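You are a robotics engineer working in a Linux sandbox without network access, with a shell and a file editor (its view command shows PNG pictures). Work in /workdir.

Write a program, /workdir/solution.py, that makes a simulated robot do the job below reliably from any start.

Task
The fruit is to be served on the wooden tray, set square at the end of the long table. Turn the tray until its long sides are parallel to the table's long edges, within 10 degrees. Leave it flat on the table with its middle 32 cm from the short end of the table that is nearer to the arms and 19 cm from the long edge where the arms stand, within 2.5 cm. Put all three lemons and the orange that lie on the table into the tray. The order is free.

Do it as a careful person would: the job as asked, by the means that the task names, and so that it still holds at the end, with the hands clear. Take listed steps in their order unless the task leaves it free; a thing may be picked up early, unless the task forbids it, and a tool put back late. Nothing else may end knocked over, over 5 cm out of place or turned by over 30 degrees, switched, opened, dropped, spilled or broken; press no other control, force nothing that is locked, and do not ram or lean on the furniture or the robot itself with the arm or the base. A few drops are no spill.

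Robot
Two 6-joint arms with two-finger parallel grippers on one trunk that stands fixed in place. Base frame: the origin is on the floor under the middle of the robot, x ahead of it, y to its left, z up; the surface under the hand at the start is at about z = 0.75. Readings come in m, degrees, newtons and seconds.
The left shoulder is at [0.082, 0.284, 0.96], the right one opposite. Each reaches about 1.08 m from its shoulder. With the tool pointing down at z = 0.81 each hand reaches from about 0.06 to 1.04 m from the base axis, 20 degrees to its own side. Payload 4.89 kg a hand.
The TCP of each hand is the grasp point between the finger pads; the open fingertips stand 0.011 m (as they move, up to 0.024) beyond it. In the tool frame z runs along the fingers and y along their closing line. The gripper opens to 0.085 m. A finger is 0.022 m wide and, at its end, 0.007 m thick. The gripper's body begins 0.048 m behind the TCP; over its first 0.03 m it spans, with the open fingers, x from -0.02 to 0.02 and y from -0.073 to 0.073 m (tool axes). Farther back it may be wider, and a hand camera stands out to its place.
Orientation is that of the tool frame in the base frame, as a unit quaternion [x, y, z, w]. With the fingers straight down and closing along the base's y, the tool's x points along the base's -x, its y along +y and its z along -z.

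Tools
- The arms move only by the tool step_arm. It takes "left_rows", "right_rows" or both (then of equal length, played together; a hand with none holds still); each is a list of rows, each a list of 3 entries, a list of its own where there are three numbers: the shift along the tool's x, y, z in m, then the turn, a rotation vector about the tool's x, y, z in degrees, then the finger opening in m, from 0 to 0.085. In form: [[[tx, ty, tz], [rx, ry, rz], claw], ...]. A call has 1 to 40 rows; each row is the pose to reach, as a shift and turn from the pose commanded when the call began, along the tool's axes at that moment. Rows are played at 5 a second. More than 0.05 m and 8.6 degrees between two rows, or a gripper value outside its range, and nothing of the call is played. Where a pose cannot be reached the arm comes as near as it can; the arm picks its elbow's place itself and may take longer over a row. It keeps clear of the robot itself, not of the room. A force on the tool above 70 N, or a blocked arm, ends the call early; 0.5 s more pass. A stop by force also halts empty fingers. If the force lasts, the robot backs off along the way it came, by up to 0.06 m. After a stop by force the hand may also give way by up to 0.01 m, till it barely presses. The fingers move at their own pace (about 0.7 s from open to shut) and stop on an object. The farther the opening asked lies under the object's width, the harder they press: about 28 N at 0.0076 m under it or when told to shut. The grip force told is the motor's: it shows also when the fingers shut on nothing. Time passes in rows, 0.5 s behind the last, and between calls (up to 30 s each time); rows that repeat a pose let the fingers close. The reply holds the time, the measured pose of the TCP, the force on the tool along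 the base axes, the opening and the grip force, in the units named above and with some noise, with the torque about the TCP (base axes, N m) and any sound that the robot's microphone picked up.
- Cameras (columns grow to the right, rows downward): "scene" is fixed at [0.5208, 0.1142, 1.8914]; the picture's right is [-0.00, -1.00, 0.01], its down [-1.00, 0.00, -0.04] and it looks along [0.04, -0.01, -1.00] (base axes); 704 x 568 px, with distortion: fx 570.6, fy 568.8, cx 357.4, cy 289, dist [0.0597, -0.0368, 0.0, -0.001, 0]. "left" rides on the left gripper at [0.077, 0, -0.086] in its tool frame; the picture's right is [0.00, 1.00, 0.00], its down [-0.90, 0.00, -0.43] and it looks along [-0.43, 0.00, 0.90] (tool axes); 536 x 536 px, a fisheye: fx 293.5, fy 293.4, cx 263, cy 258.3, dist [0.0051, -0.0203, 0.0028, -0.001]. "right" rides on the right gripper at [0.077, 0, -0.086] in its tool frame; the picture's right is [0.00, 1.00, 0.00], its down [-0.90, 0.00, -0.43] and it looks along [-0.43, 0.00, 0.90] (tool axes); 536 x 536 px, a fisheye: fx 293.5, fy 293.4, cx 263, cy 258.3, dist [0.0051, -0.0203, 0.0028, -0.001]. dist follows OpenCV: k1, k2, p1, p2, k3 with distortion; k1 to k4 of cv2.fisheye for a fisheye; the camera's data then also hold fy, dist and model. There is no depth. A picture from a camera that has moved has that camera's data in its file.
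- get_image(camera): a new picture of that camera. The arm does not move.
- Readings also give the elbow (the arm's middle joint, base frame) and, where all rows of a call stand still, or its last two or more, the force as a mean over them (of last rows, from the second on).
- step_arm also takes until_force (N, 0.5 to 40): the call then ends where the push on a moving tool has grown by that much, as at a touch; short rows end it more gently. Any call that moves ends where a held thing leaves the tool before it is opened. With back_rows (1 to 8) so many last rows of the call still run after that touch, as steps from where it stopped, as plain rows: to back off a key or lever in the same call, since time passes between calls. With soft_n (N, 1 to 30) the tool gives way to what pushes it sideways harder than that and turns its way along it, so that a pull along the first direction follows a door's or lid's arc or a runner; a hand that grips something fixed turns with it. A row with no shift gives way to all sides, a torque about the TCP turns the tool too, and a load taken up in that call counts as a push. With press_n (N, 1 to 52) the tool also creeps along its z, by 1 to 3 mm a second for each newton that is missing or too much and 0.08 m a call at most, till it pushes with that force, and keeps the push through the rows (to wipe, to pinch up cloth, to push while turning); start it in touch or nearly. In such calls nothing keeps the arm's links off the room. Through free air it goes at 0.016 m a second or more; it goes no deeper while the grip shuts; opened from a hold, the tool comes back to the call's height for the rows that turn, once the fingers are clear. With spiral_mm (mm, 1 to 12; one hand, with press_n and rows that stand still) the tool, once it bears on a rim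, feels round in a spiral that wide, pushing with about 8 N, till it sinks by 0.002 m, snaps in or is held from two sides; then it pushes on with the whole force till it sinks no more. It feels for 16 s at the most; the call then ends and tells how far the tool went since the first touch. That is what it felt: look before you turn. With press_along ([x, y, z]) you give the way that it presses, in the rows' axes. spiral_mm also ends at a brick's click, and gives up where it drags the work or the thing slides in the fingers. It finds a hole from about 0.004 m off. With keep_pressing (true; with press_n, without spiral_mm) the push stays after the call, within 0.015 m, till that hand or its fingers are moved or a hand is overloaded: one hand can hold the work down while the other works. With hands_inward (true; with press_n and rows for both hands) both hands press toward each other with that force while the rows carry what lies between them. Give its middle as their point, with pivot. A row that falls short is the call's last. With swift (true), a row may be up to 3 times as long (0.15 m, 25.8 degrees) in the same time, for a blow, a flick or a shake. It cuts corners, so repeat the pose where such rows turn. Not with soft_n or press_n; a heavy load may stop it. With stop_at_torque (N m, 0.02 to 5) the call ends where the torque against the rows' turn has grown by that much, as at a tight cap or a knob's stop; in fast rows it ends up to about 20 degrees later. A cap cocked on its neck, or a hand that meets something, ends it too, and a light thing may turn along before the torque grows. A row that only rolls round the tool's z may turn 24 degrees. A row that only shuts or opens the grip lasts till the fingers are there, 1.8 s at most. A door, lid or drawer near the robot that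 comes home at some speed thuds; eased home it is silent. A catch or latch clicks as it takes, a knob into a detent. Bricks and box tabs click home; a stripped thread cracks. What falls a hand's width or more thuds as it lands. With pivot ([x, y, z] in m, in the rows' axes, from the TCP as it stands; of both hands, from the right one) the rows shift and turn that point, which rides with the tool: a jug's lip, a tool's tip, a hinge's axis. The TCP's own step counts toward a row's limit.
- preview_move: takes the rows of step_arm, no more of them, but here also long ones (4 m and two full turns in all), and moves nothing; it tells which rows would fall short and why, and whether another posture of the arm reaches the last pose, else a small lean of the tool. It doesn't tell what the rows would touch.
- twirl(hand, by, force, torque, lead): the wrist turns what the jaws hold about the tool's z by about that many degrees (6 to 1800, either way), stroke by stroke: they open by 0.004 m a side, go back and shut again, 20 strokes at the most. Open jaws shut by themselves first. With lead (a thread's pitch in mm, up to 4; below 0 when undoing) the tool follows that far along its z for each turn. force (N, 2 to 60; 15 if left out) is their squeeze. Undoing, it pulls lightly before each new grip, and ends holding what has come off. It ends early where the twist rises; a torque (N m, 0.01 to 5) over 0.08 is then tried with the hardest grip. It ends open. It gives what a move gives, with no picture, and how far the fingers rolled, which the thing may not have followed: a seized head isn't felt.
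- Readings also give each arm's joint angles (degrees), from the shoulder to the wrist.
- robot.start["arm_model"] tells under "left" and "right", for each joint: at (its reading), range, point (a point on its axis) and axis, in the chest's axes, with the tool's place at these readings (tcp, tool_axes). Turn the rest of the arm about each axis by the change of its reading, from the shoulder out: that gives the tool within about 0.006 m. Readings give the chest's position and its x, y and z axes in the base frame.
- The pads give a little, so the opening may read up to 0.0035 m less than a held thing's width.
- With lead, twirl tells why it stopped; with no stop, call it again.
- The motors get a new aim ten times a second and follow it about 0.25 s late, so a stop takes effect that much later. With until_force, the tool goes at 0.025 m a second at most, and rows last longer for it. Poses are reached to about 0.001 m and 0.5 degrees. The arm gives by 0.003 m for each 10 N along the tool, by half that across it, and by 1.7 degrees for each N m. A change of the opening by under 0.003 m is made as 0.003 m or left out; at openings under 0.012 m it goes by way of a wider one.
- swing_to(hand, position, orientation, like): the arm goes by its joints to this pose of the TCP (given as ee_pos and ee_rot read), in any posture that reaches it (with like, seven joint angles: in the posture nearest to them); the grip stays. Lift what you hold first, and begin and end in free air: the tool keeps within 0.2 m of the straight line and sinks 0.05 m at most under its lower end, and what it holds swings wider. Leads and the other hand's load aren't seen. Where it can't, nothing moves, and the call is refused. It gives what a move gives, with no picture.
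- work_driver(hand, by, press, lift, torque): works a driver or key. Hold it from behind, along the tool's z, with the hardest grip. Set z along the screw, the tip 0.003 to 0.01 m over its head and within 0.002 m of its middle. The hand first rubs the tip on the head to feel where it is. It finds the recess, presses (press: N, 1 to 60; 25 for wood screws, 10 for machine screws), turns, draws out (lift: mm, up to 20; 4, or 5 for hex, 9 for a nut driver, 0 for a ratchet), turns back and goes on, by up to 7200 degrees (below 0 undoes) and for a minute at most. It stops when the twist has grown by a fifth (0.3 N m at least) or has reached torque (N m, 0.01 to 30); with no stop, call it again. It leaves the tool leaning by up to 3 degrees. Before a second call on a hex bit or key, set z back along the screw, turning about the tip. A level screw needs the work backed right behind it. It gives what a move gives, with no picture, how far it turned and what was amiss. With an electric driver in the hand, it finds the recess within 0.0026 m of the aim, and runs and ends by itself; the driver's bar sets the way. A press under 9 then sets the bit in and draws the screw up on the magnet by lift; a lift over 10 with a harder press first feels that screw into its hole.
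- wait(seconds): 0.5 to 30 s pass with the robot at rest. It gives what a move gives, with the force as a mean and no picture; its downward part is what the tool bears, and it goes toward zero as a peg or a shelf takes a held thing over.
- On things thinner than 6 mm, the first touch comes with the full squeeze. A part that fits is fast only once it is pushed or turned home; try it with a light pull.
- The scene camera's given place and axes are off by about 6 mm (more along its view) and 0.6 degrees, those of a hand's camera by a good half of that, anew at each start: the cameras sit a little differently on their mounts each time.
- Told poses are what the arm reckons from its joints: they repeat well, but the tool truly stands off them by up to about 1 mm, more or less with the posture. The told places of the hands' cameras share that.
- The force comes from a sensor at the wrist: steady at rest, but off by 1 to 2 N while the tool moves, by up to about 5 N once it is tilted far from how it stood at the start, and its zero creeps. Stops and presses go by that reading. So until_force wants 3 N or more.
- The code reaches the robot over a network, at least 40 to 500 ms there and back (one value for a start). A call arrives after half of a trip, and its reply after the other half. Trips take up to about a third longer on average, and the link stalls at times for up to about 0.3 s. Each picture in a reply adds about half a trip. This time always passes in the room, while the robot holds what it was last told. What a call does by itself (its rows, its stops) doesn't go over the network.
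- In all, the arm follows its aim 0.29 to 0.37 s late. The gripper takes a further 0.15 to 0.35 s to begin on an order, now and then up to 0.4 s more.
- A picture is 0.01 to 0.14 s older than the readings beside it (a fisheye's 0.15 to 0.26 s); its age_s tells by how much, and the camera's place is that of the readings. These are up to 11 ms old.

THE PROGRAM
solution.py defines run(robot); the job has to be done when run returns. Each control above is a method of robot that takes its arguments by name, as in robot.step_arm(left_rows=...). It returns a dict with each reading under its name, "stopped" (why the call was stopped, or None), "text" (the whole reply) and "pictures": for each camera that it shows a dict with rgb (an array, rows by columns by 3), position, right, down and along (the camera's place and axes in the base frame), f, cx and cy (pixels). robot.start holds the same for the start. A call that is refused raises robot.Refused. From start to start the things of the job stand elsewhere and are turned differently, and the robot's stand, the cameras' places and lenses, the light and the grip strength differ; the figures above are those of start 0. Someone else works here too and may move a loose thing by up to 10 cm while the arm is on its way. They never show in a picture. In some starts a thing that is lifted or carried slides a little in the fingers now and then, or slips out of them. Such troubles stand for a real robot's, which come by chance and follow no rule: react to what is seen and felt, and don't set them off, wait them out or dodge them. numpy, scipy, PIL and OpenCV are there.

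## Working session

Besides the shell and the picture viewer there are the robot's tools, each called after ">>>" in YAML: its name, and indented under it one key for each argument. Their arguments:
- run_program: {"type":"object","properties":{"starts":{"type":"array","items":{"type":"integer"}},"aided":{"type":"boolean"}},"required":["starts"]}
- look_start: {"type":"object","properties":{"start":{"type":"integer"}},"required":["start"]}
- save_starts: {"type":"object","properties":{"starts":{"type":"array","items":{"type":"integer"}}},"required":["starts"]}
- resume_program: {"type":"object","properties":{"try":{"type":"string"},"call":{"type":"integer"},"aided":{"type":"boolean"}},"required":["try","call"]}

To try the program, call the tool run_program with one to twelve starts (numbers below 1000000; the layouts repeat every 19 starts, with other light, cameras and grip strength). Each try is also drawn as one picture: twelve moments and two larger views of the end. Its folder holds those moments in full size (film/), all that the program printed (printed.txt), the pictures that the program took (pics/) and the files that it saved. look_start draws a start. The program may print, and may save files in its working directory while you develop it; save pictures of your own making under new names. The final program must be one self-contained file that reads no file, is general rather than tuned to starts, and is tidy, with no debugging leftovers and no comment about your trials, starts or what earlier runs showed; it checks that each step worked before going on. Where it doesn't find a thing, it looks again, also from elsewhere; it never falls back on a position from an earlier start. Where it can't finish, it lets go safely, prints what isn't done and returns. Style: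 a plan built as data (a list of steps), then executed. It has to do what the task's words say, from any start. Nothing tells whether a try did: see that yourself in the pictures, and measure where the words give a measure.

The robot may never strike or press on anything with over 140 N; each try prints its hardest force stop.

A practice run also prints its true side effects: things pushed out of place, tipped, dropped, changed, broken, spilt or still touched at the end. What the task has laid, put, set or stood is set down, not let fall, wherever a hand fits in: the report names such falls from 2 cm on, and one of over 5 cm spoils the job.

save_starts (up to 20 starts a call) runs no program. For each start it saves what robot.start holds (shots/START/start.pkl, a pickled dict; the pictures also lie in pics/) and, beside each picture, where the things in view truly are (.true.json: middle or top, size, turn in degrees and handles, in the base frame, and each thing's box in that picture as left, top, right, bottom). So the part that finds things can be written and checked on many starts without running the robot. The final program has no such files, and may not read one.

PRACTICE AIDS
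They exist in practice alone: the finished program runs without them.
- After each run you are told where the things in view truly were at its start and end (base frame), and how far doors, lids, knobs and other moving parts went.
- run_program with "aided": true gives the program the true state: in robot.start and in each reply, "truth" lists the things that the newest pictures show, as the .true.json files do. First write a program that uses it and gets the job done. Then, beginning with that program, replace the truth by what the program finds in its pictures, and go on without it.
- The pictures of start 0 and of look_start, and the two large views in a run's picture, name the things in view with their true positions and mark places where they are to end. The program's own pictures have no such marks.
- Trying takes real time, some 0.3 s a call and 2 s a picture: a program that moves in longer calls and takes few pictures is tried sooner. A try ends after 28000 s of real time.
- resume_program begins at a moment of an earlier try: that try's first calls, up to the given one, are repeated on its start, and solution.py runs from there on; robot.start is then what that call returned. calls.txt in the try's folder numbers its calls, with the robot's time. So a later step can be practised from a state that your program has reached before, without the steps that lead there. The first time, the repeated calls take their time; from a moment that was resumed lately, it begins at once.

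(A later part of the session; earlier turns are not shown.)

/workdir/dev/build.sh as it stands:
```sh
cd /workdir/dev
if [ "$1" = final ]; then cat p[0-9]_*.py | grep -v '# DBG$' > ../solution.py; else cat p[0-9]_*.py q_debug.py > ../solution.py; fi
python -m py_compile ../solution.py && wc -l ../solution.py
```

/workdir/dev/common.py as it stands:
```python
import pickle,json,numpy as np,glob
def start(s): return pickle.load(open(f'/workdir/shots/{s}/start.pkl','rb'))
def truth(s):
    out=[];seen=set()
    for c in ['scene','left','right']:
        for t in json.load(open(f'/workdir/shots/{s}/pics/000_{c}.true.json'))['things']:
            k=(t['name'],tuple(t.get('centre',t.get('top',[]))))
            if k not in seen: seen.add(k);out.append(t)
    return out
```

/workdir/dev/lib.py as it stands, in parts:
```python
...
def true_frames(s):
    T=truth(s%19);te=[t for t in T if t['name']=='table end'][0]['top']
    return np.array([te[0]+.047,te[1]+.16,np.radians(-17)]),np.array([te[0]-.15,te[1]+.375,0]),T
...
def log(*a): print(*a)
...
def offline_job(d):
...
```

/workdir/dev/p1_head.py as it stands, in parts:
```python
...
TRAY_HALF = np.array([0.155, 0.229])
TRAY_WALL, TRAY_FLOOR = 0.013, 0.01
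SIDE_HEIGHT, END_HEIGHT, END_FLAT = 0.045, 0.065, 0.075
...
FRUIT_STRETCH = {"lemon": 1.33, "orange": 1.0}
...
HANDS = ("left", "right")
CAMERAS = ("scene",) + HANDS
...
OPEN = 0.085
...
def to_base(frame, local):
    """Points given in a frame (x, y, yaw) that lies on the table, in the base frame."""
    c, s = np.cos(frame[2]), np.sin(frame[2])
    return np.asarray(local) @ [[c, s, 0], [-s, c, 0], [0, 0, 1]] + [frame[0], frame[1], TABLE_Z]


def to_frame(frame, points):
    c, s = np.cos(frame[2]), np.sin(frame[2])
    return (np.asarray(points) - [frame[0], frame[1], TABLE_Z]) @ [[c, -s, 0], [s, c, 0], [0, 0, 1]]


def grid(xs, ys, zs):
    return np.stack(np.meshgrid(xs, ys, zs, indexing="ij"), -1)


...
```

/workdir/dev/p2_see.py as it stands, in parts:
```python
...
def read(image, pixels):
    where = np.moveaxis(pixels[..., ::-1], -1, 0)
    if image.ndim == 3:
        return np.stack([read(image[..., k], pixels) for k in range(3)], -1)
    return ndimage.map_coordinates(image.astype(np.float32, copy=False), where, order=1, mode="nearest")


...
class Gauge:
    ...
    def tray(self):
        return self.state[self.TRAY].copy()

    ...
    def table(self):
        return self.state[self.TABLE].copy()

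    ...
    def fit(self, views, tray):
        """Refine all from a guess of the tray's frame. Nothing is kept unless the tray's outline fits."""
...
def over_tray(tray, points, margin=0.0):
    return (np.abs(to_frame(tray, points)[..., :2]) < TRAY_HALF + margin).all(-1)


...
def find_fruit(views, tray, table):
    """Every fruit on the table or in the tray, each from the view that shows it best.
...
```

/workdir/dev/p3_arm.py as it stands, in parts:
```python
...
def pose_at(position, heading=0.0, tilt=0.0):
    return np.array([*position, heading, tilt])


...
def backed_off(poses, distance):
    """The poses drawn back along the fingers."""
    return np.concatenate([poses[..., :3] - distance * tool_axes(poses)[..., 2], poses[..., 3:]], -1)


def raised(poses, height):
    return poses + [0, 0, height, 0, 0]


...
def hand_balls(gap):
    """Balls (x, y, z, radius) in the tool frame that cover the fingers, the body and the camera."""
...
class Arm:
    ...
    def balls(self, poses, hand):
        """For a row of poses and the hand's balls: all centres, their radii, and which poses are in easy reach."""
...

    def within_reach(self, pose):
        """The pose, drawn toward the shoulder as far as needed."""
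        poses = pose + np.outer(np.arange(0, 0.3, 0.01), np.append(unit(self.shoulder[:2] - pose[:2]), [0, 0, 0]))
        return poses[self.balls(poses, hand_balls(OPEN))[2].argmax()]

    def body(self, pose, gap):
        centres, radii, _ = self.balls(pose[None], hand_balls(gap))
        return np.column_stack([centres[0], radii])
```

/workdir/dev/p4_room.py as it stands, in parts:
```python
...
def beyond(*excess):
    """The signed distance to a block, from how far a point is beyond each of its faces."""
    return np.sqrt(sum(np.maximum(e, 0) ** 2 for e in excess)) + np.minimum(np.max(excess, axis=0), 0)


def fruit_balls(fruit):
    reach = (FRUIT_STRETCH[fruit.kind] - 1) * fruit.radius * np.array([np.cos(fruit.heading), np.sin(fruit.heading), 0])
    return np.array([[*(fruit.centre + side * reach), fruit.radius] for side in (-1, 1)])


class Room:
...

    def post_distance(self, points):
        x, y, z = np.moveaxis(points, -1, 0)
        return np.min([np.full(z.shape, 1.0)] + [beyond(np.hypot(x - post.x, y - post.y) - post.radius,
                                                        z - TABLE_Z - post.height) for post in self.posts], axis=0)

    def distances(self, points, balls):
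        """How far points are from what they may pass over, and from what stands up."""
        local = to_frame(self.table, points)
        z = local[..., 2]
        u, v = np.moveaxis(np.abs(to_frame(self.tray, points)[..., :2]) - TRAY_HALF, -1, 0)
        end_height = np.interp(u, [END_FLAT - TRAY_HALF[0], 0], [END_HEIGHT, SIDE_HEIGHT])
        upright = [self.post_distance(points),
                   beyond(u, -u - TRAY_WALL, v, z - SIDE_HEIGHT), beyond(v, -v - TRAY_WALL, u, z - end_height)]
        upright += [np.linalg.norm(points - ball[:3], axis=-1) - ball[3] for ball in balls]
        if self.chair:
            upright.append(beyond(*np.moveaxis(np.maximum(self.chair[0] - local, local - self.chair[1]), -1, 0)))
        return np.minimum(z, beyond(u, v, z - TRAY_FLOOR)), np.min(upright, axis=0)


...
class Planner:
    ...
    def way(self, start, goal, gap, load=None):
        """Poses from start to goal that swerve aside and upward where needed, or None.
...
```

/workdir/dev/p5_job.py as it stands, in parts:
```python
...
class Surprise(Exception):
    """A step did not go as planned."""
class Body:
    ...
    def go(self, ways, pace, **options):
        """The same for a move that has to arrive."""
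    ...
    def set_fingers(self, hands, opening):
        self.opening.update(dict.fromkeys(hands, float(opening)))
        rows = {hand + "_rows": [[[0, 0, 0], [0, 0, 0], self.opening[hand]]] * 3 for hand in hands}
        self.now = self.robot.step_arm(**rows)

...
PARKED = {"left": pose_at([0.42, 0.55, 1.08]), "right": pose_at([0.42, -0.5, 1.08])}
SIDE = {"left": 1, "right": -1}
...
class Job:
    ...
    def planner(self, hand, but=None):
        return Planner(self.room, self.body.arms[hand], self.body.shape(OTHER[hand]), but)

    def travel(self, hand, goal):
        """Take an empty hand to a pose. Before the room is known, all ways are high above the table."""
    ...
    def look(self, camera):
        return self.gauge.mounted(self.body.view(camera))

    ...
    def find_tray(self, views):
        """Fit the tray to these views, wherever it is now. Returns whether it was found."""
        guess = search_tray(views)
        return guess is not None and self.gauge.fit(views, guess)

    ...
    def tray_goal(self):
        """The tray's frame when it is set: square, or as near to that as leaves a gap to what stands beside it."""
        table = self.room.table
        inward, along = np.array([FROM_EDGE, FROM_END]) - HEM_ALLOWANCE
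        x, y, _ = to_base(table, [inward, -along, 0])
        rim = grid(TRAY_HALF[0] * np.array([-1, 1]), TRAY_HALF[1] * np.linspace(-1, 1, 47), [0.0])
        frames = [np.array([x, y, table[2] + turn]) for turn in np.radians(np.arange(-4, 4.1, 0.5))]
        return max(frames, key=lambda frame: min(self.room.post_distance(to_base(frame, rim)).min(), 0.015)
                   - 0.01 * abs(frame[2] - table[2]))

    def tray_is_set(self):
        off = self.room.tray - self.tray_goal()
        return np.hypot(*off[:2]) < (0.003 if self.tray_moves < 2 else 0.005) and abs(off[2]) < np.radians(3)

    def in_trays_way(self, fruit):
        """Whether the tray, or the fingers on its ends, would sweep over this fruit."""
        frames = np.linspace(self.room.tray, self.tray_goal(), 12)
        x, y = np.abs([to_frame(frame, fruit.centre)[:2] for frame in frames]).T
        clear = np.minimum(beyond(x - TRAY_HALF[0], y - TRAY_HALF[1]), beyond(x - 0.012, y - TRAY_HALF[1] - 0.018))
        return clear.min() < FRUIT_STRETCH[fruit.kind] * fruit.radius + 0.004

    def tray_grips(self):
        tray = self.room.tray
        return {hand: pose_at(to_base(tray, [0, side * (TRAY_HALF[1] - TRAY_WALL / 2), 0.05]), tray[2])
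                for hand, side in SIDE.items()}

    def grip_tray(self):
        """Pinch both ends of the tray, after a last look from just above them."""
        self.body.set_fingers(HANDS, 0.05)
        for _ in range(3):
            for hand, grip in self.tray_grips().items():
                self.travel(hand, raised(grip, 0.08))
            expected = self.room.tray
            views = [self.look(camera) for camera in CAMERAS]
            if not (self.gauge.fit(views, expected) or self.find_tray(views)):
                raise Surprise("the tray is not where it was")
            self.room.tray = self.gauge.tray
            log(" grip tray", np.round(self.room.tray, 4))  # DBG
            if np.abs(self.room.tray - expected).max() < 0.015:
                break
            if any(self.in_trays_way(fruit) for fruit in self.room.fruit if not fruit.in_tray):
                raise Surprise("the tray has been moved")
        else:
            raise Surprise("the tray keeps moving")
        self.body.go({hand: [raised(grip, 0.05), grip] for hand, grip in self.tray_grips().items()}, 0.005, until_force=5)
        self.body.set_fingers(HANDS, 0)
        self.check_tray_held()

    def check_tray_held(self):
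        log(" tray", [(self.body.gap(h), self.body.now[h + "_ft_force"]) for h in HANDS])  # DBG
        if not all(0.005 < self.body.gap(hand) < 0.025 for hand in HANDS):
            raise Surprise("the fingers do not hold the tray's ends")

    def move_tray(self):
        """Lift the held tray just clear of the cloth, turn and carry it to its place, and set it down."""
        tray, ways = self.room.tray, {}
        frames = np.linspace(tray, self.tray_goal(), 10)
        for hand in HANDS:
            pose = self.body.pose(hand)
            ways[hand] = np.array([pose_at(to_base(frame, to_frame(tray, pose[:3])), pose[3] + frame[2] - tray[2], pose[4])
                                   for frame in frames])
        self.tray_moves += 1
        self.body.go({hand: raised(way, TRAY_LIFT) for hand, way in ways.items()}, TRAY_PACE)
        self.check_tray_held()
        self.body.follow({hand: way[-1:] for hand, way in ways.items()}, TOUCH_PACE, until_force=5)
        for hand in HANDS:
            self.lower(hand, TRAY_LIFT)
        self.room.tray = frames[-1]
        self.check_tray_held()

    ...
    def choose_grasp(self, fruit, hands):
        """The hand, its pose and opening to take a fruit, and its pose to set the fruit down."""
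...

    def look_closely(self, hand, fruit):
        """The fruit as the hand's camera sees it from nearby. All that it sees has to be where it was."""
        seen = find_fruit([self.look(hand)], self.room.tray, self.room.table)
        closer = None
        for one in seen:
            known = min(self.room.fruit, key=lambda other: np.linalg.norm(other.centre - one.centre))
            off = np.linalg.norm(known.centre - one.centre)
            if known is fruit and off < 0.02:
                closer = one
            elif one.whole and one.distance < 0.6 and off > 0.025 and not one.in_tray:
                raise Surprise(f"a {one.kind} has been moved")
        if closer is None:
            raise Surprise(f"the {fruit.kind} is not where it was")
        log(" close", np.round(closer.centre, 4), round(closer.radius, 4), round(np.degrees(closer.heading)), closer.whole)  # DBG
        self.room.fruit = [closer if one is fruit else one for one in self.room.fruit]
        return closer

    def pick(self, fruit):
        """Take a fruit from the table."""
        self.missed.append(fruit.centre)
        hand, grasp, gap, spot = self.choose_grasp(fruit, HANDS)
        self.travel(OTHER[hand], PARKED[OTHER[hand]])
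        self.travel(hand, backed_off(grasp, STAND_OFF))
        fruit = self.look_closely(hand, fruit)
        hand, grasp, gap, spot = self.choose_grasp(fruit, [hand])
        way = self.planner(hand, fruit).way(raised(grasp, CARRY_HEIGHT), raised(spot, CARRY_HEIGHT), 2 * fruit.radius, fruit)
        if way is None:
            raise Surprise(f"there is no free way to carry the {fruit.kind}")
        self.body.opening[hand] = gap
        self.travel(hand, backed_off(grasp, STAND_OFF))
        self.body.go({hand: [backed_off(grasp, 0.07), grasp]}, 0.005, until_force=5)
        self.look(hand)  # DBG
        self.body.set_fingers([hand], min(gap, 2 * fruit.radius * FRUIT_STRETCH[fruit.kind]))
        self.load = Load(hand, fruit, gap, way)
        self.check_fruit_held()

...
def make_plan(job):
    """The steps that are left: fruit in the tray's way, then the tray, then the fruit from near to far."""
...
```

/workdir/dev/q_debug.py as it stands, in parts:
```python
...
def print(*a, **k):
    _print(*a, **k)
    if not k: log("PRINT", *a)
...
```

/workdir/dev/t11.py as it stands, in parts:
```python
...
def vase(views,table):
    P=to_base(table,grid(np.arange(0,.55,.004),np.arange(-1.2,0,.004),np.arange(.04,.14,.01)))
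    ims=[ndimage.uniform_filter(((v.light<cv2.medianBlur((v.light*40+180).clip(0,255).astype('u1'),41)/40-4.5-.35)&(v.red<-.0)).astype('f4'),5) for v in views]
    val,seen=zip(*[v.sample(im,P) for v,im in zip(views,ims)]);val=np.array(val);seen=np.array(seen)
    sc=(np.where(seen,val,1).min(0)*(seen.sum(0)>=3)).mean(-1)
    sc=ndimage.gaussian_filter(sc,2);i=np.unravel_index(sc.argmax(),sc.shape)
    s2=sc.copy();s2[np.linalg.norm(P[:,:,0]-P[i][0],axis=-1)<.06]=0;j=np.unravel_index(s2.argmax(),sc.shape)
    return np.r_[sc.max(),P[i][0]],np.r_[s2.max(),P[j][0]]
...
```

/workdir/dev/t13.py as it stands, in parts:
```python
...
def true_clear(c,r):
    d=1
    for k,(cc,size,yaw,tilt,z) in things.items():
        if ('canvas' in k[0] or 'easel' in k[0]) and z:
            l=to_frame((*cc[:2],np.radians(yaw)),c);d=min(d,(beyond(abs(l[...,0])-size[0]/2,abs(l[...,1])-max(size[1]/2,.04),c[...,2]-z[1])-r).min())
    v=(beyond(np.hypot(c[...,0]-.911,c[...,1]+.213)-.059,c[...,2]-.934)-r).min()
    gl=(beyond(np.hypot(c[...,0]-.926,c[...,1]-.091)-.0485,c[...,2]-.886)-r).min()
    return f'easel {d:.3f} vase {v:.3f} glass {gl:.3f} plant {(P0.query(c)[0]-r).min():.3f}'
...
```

View /workdir/runs/012_start48/film.png

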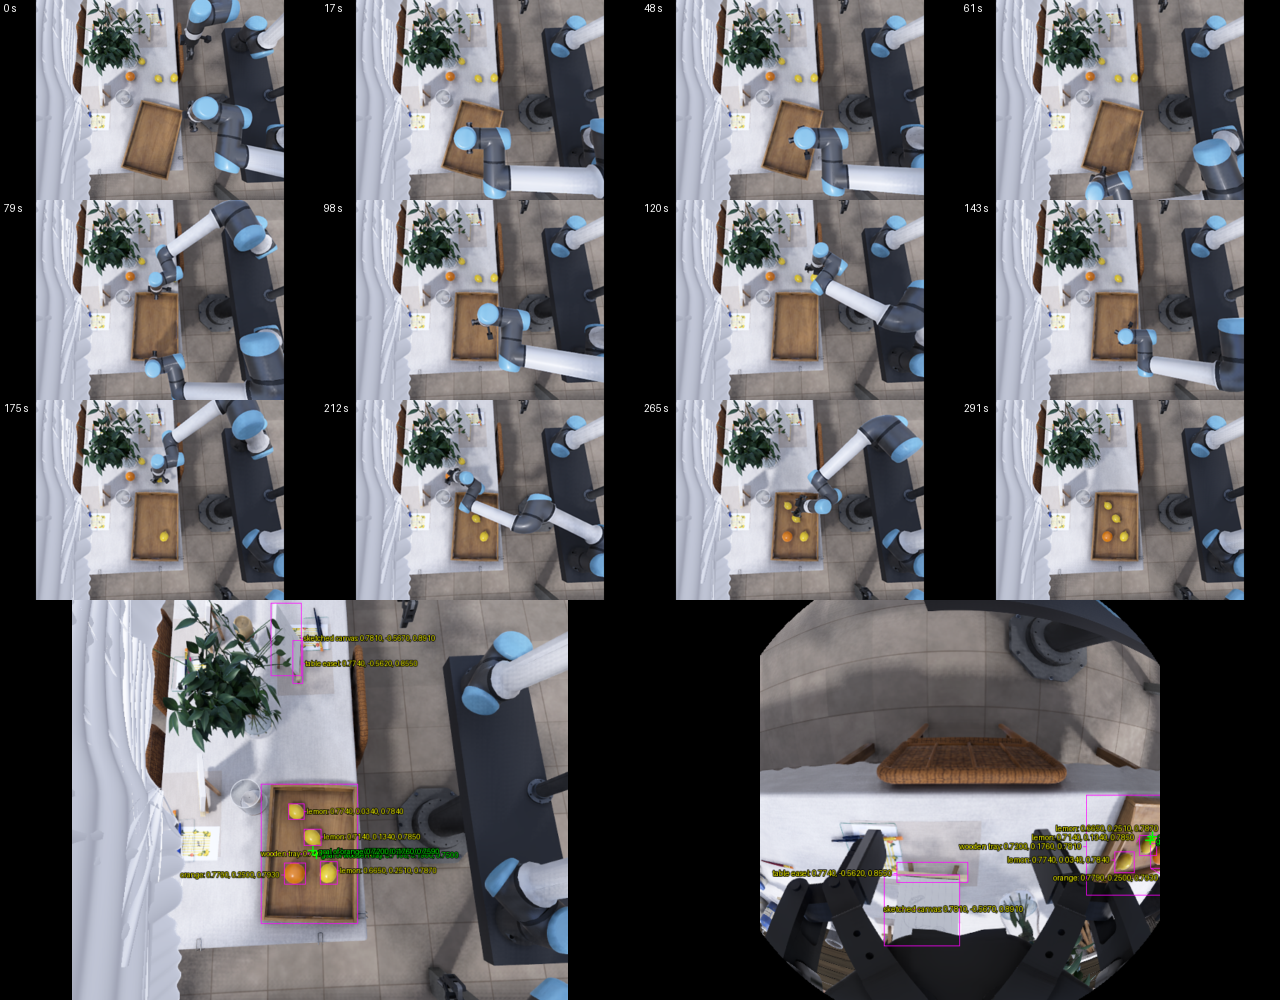

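```bash
cd /workdir/runs; grep -B2 -A5 "left the tool" 012_start44/log.txt 012_start48/log.txt -h | cut -c1-230; awk '$2>160 && $2<180' 012_start44/calls.txt | tr '\n' ';'; grep -h -A3 "held 1[12].*" 012_start47/log.txt | sed -n 9,20p | cut -c1-150
```

```text
 155.4  close [ 0.6194 -0.2292  0.778 ] 0.028 270 True
 155.4  grasp lemon [ 0.619 -0.229  0.778] 0.028 270 [0.6] right 0.083 [80.  0.] [0.66 0.2 ] [60.  0.]
 170.7    STOP stopped in row 3 (right hand): the held thing left the tool; the commanded pose is now the measured one [0.6, 0.0, 0.4] [-0.7, -0.1, 1.0]
 174.0  held 13.4 0.0468 0.0536 [-0.5, -0.1, 1.4] [ 0.62  -0.229  0.778]
 181.9    MOVED lemon [0.654 0.197 0.802] -110.0
 181.9  held 12.7 0.0468 0.0536 [0.3, -0.1, -1.1] [0.656 0.202 0.802]
 184.5    STOP stopped in row 10 (right hand): touch [0.6, -0.3, -0.2] [-0.2, 0.1, 1.3]
 184.5    MOVED lemon [0.654 0.197 0.787] -110.0
--
 234.8  close [ 0.8142 -0.3131  0.7746] 0.0246 320 True
 234.8  grasp lemon [ 0.814 -0.313  0.775] 0.0246 320 [2.] right 0.077 [-20.  35.] [0.77 0.04] [-20.  35.]
 249.1    STOP stopped in row 3 (right hand): the held thing left the tool; the commanded pose is now the measured one [-0.4, 0.1, 0.0] [0.4, 0.2, -1.3]
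 251.2  held 12.5 0.0457 0.0504 [0.5, -0.1, -0.9] [ 0.813 -0.313  0.779]
 257.9    MOVED lemon [0.774 0.034 0.799] -49.0
 257.9  held 12.6 0.0457 0.0504 [0.4, -0.7, -2.3] [0.771 0.037 0.802]
 260.6    STOP stopped in row 11 (right hand): touch [-0.6, -0.2, 0.1] [0.2, 0.0, -0.3]
 260.6    MOVED lemon [0.774 0.034 0.784] -49.0
70 161.5 s step_arm;71 161.6 s get_image;72 163.4 s step_arm;73 165.1 s step_arm;74 166.9 s step_arm;75 168.6 s step_arm;76 170.7 s step_arm;77 172.2 s step_arm;78 174.0 s step_arm; 150.2  grasp lemon [ 0.62  -0.28   0.778] 0.028 265 [0.5] right 0.083 [75.  0.] [0.72 0.18] [60.  0.]
--
 207.8  held 12.5 0.0464 0.0504 [-1.9, 0.1, 2.0] [ 0.816 -0.262  0.778]
 213.3    MOVED lemon [0.833 0.032 0.831] -49.0
 218.8    MOVED lemon [0.789 0.32  0.798] -45.0
 220.3  held 20.6 0.0432 0.0492 [-1.7, -0.4, 0.2] [0.788 0.322 0.802]
```

```bash
cd /workdir/dev; python - <<'E'
s=open('p4_room.py').read()
s=s.replace('''    def distances(self, points, balls):''','''    def gap_beside_tray(self, frame):
        """The gap that the tray would leave in this frame to the nearest glass or vase."""
        return min([1.0] + [beyond(*np.abs(to_frame(frame, [post.x, post.y, 0])[:2]) - TRAY_HALF) - post.radius
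                            for post in self.posts])

    def distances(self, points, balls):''')
a=s.index("    def post_distance");b=s.index("    def gap_beside_tray")
s=s[:a]+s[b:]
s=s.replace('''        upright = [self.post_distance(points),
                   beyond(u, -u - TRAY_WALL, v, z - SIDE_HEIGHT), beyond(v, -v - TRAY_WALL, u, z - end_height)]
''','''        upright = [beyond(u, -u - TRAY_WALL, v, z - SIDE_HEIGHT), beyond(v, -v - TRAY_WALL, u, z - end_height)]
        upright += [beyond(np.linalg.norm(points[..., :2] - post[:2], axis=-1) - post.radius, z - post.height)
                    for post in self.posts]
''')
open('p4_room.py','w').write(s)

s=open('p5_job.py').read()
a=s.index("        rim = grid(TRAY_HALF[0]");b=s.index("    def check_tray_held")
s=s[:a]+'''        frames = [np.array([x, y, table[2] + turn]) for turn in np.radians(np.arange(-4, 4.1, 0.5))]
        return max(frames, key=lambda frame: min(self.room.gap_beside_tray(frame), 0.015) - 0.01 * abs(frame[2] - table[2]))

    def tray_way(self):
        """Frames from the tray to its goal, the two shifts and the turn timed so that it touches nothing."""
        start, goal = self.room.tray, self.tray_goal()
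        ways = [start + np.linspace(0, 1, 16)[:, None] ** powers * (goal - start)
                for powers in itertools.product((1, 0.4, 2.5), repeat=3)]
        return max(ways, key=lambda way: sum(min(self.room.gap_beside_tray(frame), 0.012) for frame in way))

    def tray_is_set(self):
        off = self.room.tray - self.tray_goal()
        return np.hypot(*off[:2]) < 0.002 + 0.0015 * min(self.tray_moves, 4) and abs(off[2]) < np.radians(3)

    def in_trays_way(self, fruit):
        """Whether the tray, or the fingers on its ends, would sweep over this fruit."""
        x, y = np.abs([to_frame(frame, fruit.centre)[:2] for frame in self.tray_way()]).T
        clear = np.minimum(beyond(x - TRAY_HALF[0], y - TRAY_HALF[1]), beyond(x - 0.012, y - TRAY_HALF[1] - 0.028))
        return clear.min() < FRUIT_STRETCH[fruit.kind] * fruit.radius + 0.006

    def tray_shift(self, views):
        """Note where these views show the tray. Returns how far that is from where it was, or None if they don't."""
        before = self.room.tray
        if not (self.find_tray(views) or self.gauge.fit(views, before)):
            return None
        self.room.tray = self.gauge.tray
        log(" see tray", np.round(self.room.tray, 4))  # DBG
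        return np.linalg.norm((self.room.tray - before) * [1, 1, TRAY_HALF[1]])

    def tray_grips(self):
        """For each hand its pose on an end of the tray, tilted no more than its reach calls for."""
        grips = {}
        for hand, side in SIDE.items():
            for tilt in np.radians([0, 10, 20, 30]):
                poses = np.array([pose_at(to_base(frame, [0, side * (TRAY_HALF[1] - TRAY_WALL / 2), 0.05]), frame[2], tilt)
                                  for frame in self.tray_way()])
                if self.body.arms[hand].reaches(np.vstack([poses, raised(poses, 0.08)])).all():
                    break
            grips[hand] = poses[0]
        return grips

    def grip_tray(self):
        """Pinch both ends of the tray, after a last look from just above them."""
        self.body.set_fingers(HANDS, 0.044)
        for hand, grip in self.tray_grips().items():
            self.travel(hand, raised(grip, 0.08))
        shift = self.tray_shift([self.look(camera) for camera in CAMERAS])
        if shift is None or shift > 0.015:
            raise Surprise("the tray is not where it was")
        self.body.go({hand: [raised(grip, 0.05), grip] for hand, grip in self.tray_grips().items()}, 0.005, until_force=5)
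        self.body.set_fingers(HANDS, 0)
        self.check_tray_held()

'''+s[b:]
s=s.replace('''        tray, ways = self.room.tray, {}
        frames = np.linspace(tray, self.tray_goal(), 10)
''','''        tray, frames, ways = self.room.tray, self.tray_way(), {}
''')
a=s.index("    def look_closely");b=s.index("    def pick(")
s=s[:a]+'''    def look_closely(self, hand, fruit):
        """The fruit as the hand's camera sees it from nearby. It and the tray have to be where they were."""
        view = self.look(hand)
        if (self.tray_shift([self.look("scene"), view]) or 0) > 0.015:
            raise Surprise("the tray has been moved")
        closer = None
        for one in find_fruit([view], self.room.tray, self.room.table):
            if one.kind == fruit.kind and np.linalg.norm(one.centre - fruit.centre) < 0.025:
                closer = one
            elif one.whole and all(np.linalg.norm(one.centre - other.centre) > 0.025 for other in self.room.fruit):
                self.room.fruit.append(one)
        if closer is None:
            raise Surprise(f"the {fruit.kind} is not where it was")
        log(" close", np.round(closer.centre, 4), round(closer.radius, 4), round(np.degrees(closer.heading)), closer.whole)  # DBG
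        self.room.fruit = [closer if one is fruit else one for one in self.room.fruit]
        return closer

'''+s[b:]
open('p5_job.py','w').write(s)
s=open('p3_arm.py').read()
s=s.replace('''    def within_reach(self, pose):''','''    def reaches(self, poses):
        return self.balls(poses, hand_balls(OPEN))[2]

    def within_reach(self, pose):''').replace("poses[self.balls(poses, hand_balls(OPEN))[2].argmax()]","poses[self.reaches(poses).argmax()]")
open('p3_arm.py','w').write(s)
E
cat > t19.py <<'E'
# planner with fruit displaced at random
from lib import *
import lib
from t13 import true_clear
lib.log=lambda *a:None
rng=np.random.default_rng(int(sys.argv[2]))
d=sys.argv[1];n=int(d.split('start')[-1]);j,_,_=offline_job(d);off=np.append(true_frames(n)[1][:2]-[.54,.575],0)
F0=list(j.room.fruit);j.room.tray=j.tray_goal();j.tray_moves=1
k=0
while k<14:
    i=rng.integers(4);a=rng.uniform(0,6.28);r=rng.uniform(.04,.1)
    f=F0[i]._replace(centre=F0[i].centre+[r*np.cos(a),r*np.sin(a),0],heading=rng.uniform(0,3.14))
    oth=[o for o in F0 if o is not F0[i]]
    _,up=j.room.distances(f.centre[None],[b for o in oth for b in fruit_balls(o)])
    l=to_frame(j.room.table,f.centre)
    if up[0]<f.radius*FRUIT_STRETCH[f.kind]+.008 or l[0]<.03 or over_tray(j.room.tray,f.centre):continue
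    k+=1;j.room.fruit=oth+[f];res=None
    for st in make_plan(j):
        if st.action==j.pick:
            g=st.arguments[0]
            try:
                hand,grasp,gap,spot=j.choose_grasp(g,HANDS)
                w=j.planner(hand,g).way(raised(grasp,.015),raised(spot,.015),2*g.radius,g)
                w0=j.planner(hand).way(PARKED[hand],backed_off(grasp,.1),gap)
                if w is None or w0 is None: raise Surprise(f'way {w is None} {w0 is None}')
            except Surprise as e:
                print(n,f.kind,(f.centre-off)[:2].round(3),'FAIL',g is f,e);continue
            c,rad,_=j.body.arms[hand].balls(np.vstack([w0,grasp,backed_off(grasp,.05),w]),hand_balls(gap))
            t=true_clear(c-off,rad)
            if min(map(float,t.split()[1::2]))<.008: print(n,f.kind,(f.centre-off)[:2].round(3),g is f,hand,np.degrees(grasp[3:]).round(),t)
            j.room.fruit=[g._replace(centre=spot[:3],in_tray=True) if o is g else o for o in j.room.fruit]
E
nproc; for n in 43 44 45 48 49; do OMP_NUM_THREADS=1 python t19.py ../runs/012_start$n $n > o$n.txt 2>&1 & done; wait; cat o4?.txt; rm o4?.txt
```

```text
2
43 orange [ 0.96  -0.089] True right [-30.  40.] easel 0.048 vase 0.009 glass 0.016 plant -0.018
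43 orange [ 0.948 -0.08 ] True right [-20.  40.] easel 0.062 vase 0.011 glass 0.017 plant 0.007
43 lemon [ 0.728 -0.236] True left [-85.  35.] easel 0.129 vase 0.041 glass 0.001 plant 0.033
44 lemon [ 0.82 -0.27] False left [-40.  35.] easel 0.097 vase 0.025 glass 0.007 plant 0.043
44 lemon [ 0.82 -0.27] True right [-20.  40.] easel 0.047 vase 0.006 glass 0.021 plant 0.038
44 lemon [ 0.823 -0.28 ] False left [-40.  35.] easel 0.097 vase 0.025 glass 0.007 plant 0.043
44 lemon [ 0.823 -0.28 ] True right [-25.  40.] easel 0.038 vase 0.003 glass 0.021 plant 0.038
44 lemon [ 0.747 -0.078] True left [-70.  10.] easel 0.139 vase 0.120 glass 0.001 plant 0.034
44 lemon [ 0.803 -0.278] False left [-40.  35.] easel 0.097 vase 0.025 glass 0.007 plant 0.043
44 lemon [ 0.749 -0.204] True left [-60.  20.] easel 0.137 vase 0.052 glass -0.001 plant 0.031
45 lemon [ 0.728 -0.217] True left [-35.  10.] easel 0.108 vase 0.086 glass 0.006 plant 0.047
48 lemon [ 0.747 -0.147] True left [-65.  20.] easel 0.143 vase 0.076 glass 0.002 plant 0.032
48 lemon [ 0.768 -0.203] True left [-70.  30.] easel 0.141 vase 0.030 glass 0.007 plant 0.027
48 orange [ 0.873 -0.036] True left [-20.  20.] easel 0.129 vase 0.068 glass 0.006 plant 0.026
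48 orange [ 0.904 -0.009] True left [10. 35.] easel 0.113 vase 0.070 glass 0.003 plant 0.022
48 orange [ 0.978 -0.132] FAIL True there is no room to take the orange
49 lemon [ 0.776 -0.082] True left [-55.  20.] easel 0.141 vase 0.111 glass 0.004 plant 0.058
```

```bash
cd /workdir/dev; python - <<'E'
s=open('t19.py').read()
a=s.index("            c,rad,_=");b=s.index("            j.room.fruit=[g._rep")
s=s[:a]+'''            for name,ps,gp in(('go',w0,.085),('grasp',np.array([grasp,backed_off(grasp,.05)]),gap),('carry',w,2*g.radius),('leave',np.array([spot,backed_off(spot,.05),backed_off(spot,.1)]),gap)):
                c,rad,_=j.body.arms[hand].balls(ps,hand_balls(gp))
                t=true_clear(c-off,rad)
                if min(map(float,t.split()[1::2]))<.008: print(n,name,g.kind,(g.centre-off)[:2].round(3),g is f,hand,np.degrees(grasp[3:]).round(),t)
'''+s[b:]
open('t19.py','w').write(s)
E
for n in 44 48; do OMP_NUM_THREADS=1 python t19.py ../runs/012_start$n $n > o$n.txt 2>&1 & done; wait; cat o4?.txt; rm o4?.txt; grep -h survey ../runs/012*/log.txt | sed 's/.*\]\s\[\[\(0.[89].*\)/\1/' | cut -c1-70
```

```text
44 grasp lemon [ 0.82 -0.27] True right [-20.  40.] easel 0.047 vase 0.006 glass 0.256 plant 0.072
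44 grasp lemon [ 0.823 -0.28 ] True right [-25.  40.] easel 0.038 vase 0.003 glass 0.258 plant 0.065
48 grasp orange [ 0.904 -0.009] True left [10. 35.] easel 0.113 vase 0.070 glass 0.003 plant 0.027
48 carry orange [ 0.904 -0.009] True left [10. 35.] easel 0.110 vase 0.073 glass 0.005 plant 0.022
48 orange [ 0.978 -0.132] FAIL True there is no room to take the orange
0.959, -0.258, 0.061, 0.19], [0.976, 0.039, 0.049, 0.136]] [[-0.06, -0
0.911, -0.211, 0.061, 0.19], [0.927, 0.09, 0.049, 0.136]] [[-0.07, -0.
0.862, -0.208, 0.061, 0.19], [0.878, 0.09, 0.049, 0.136]] [[-0.07, -0.
0.857, -0.26, 0.061, 0.19], [0.877, 0.041, 0.049, 0.136]] [[-0.07, -0.
0.911, -0.257, 0.061, 0.19], [0.927, 0.04, 0.049, 0.136]] [[-0.06, -0.
0.908, -0.312, 0.061, 0.19], [0.928, -0.011, 0.049, 0.136]] [[-0.06, -
0.96, -0.311, 0.061, 0.19], [0.977, -0.01, 0.049, 0.136]] [[-0.06, -1.
0.911, -0.256, 0.061, 0.19], [0.927, 0.038, 0.049, 0.136]] [[-0.06, -0
```

```bash
cd /workdir/dev; sh build.sh; python t13.py ../runs/012_start43 | tail -2 | cut -c1-150
```

```text
1214 ../solution.py
 grasp orange [ 0.952 -0.14   0.784] 0.0342 0 [5002.     3.8] right 0.085 [-30.  40.] [0.82 0.09] [20. 30.]
     easel 0.103 vase 0.017 glass 0.020 plant 0.037 way (25, np.float64(0.061)) 0.5s
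```

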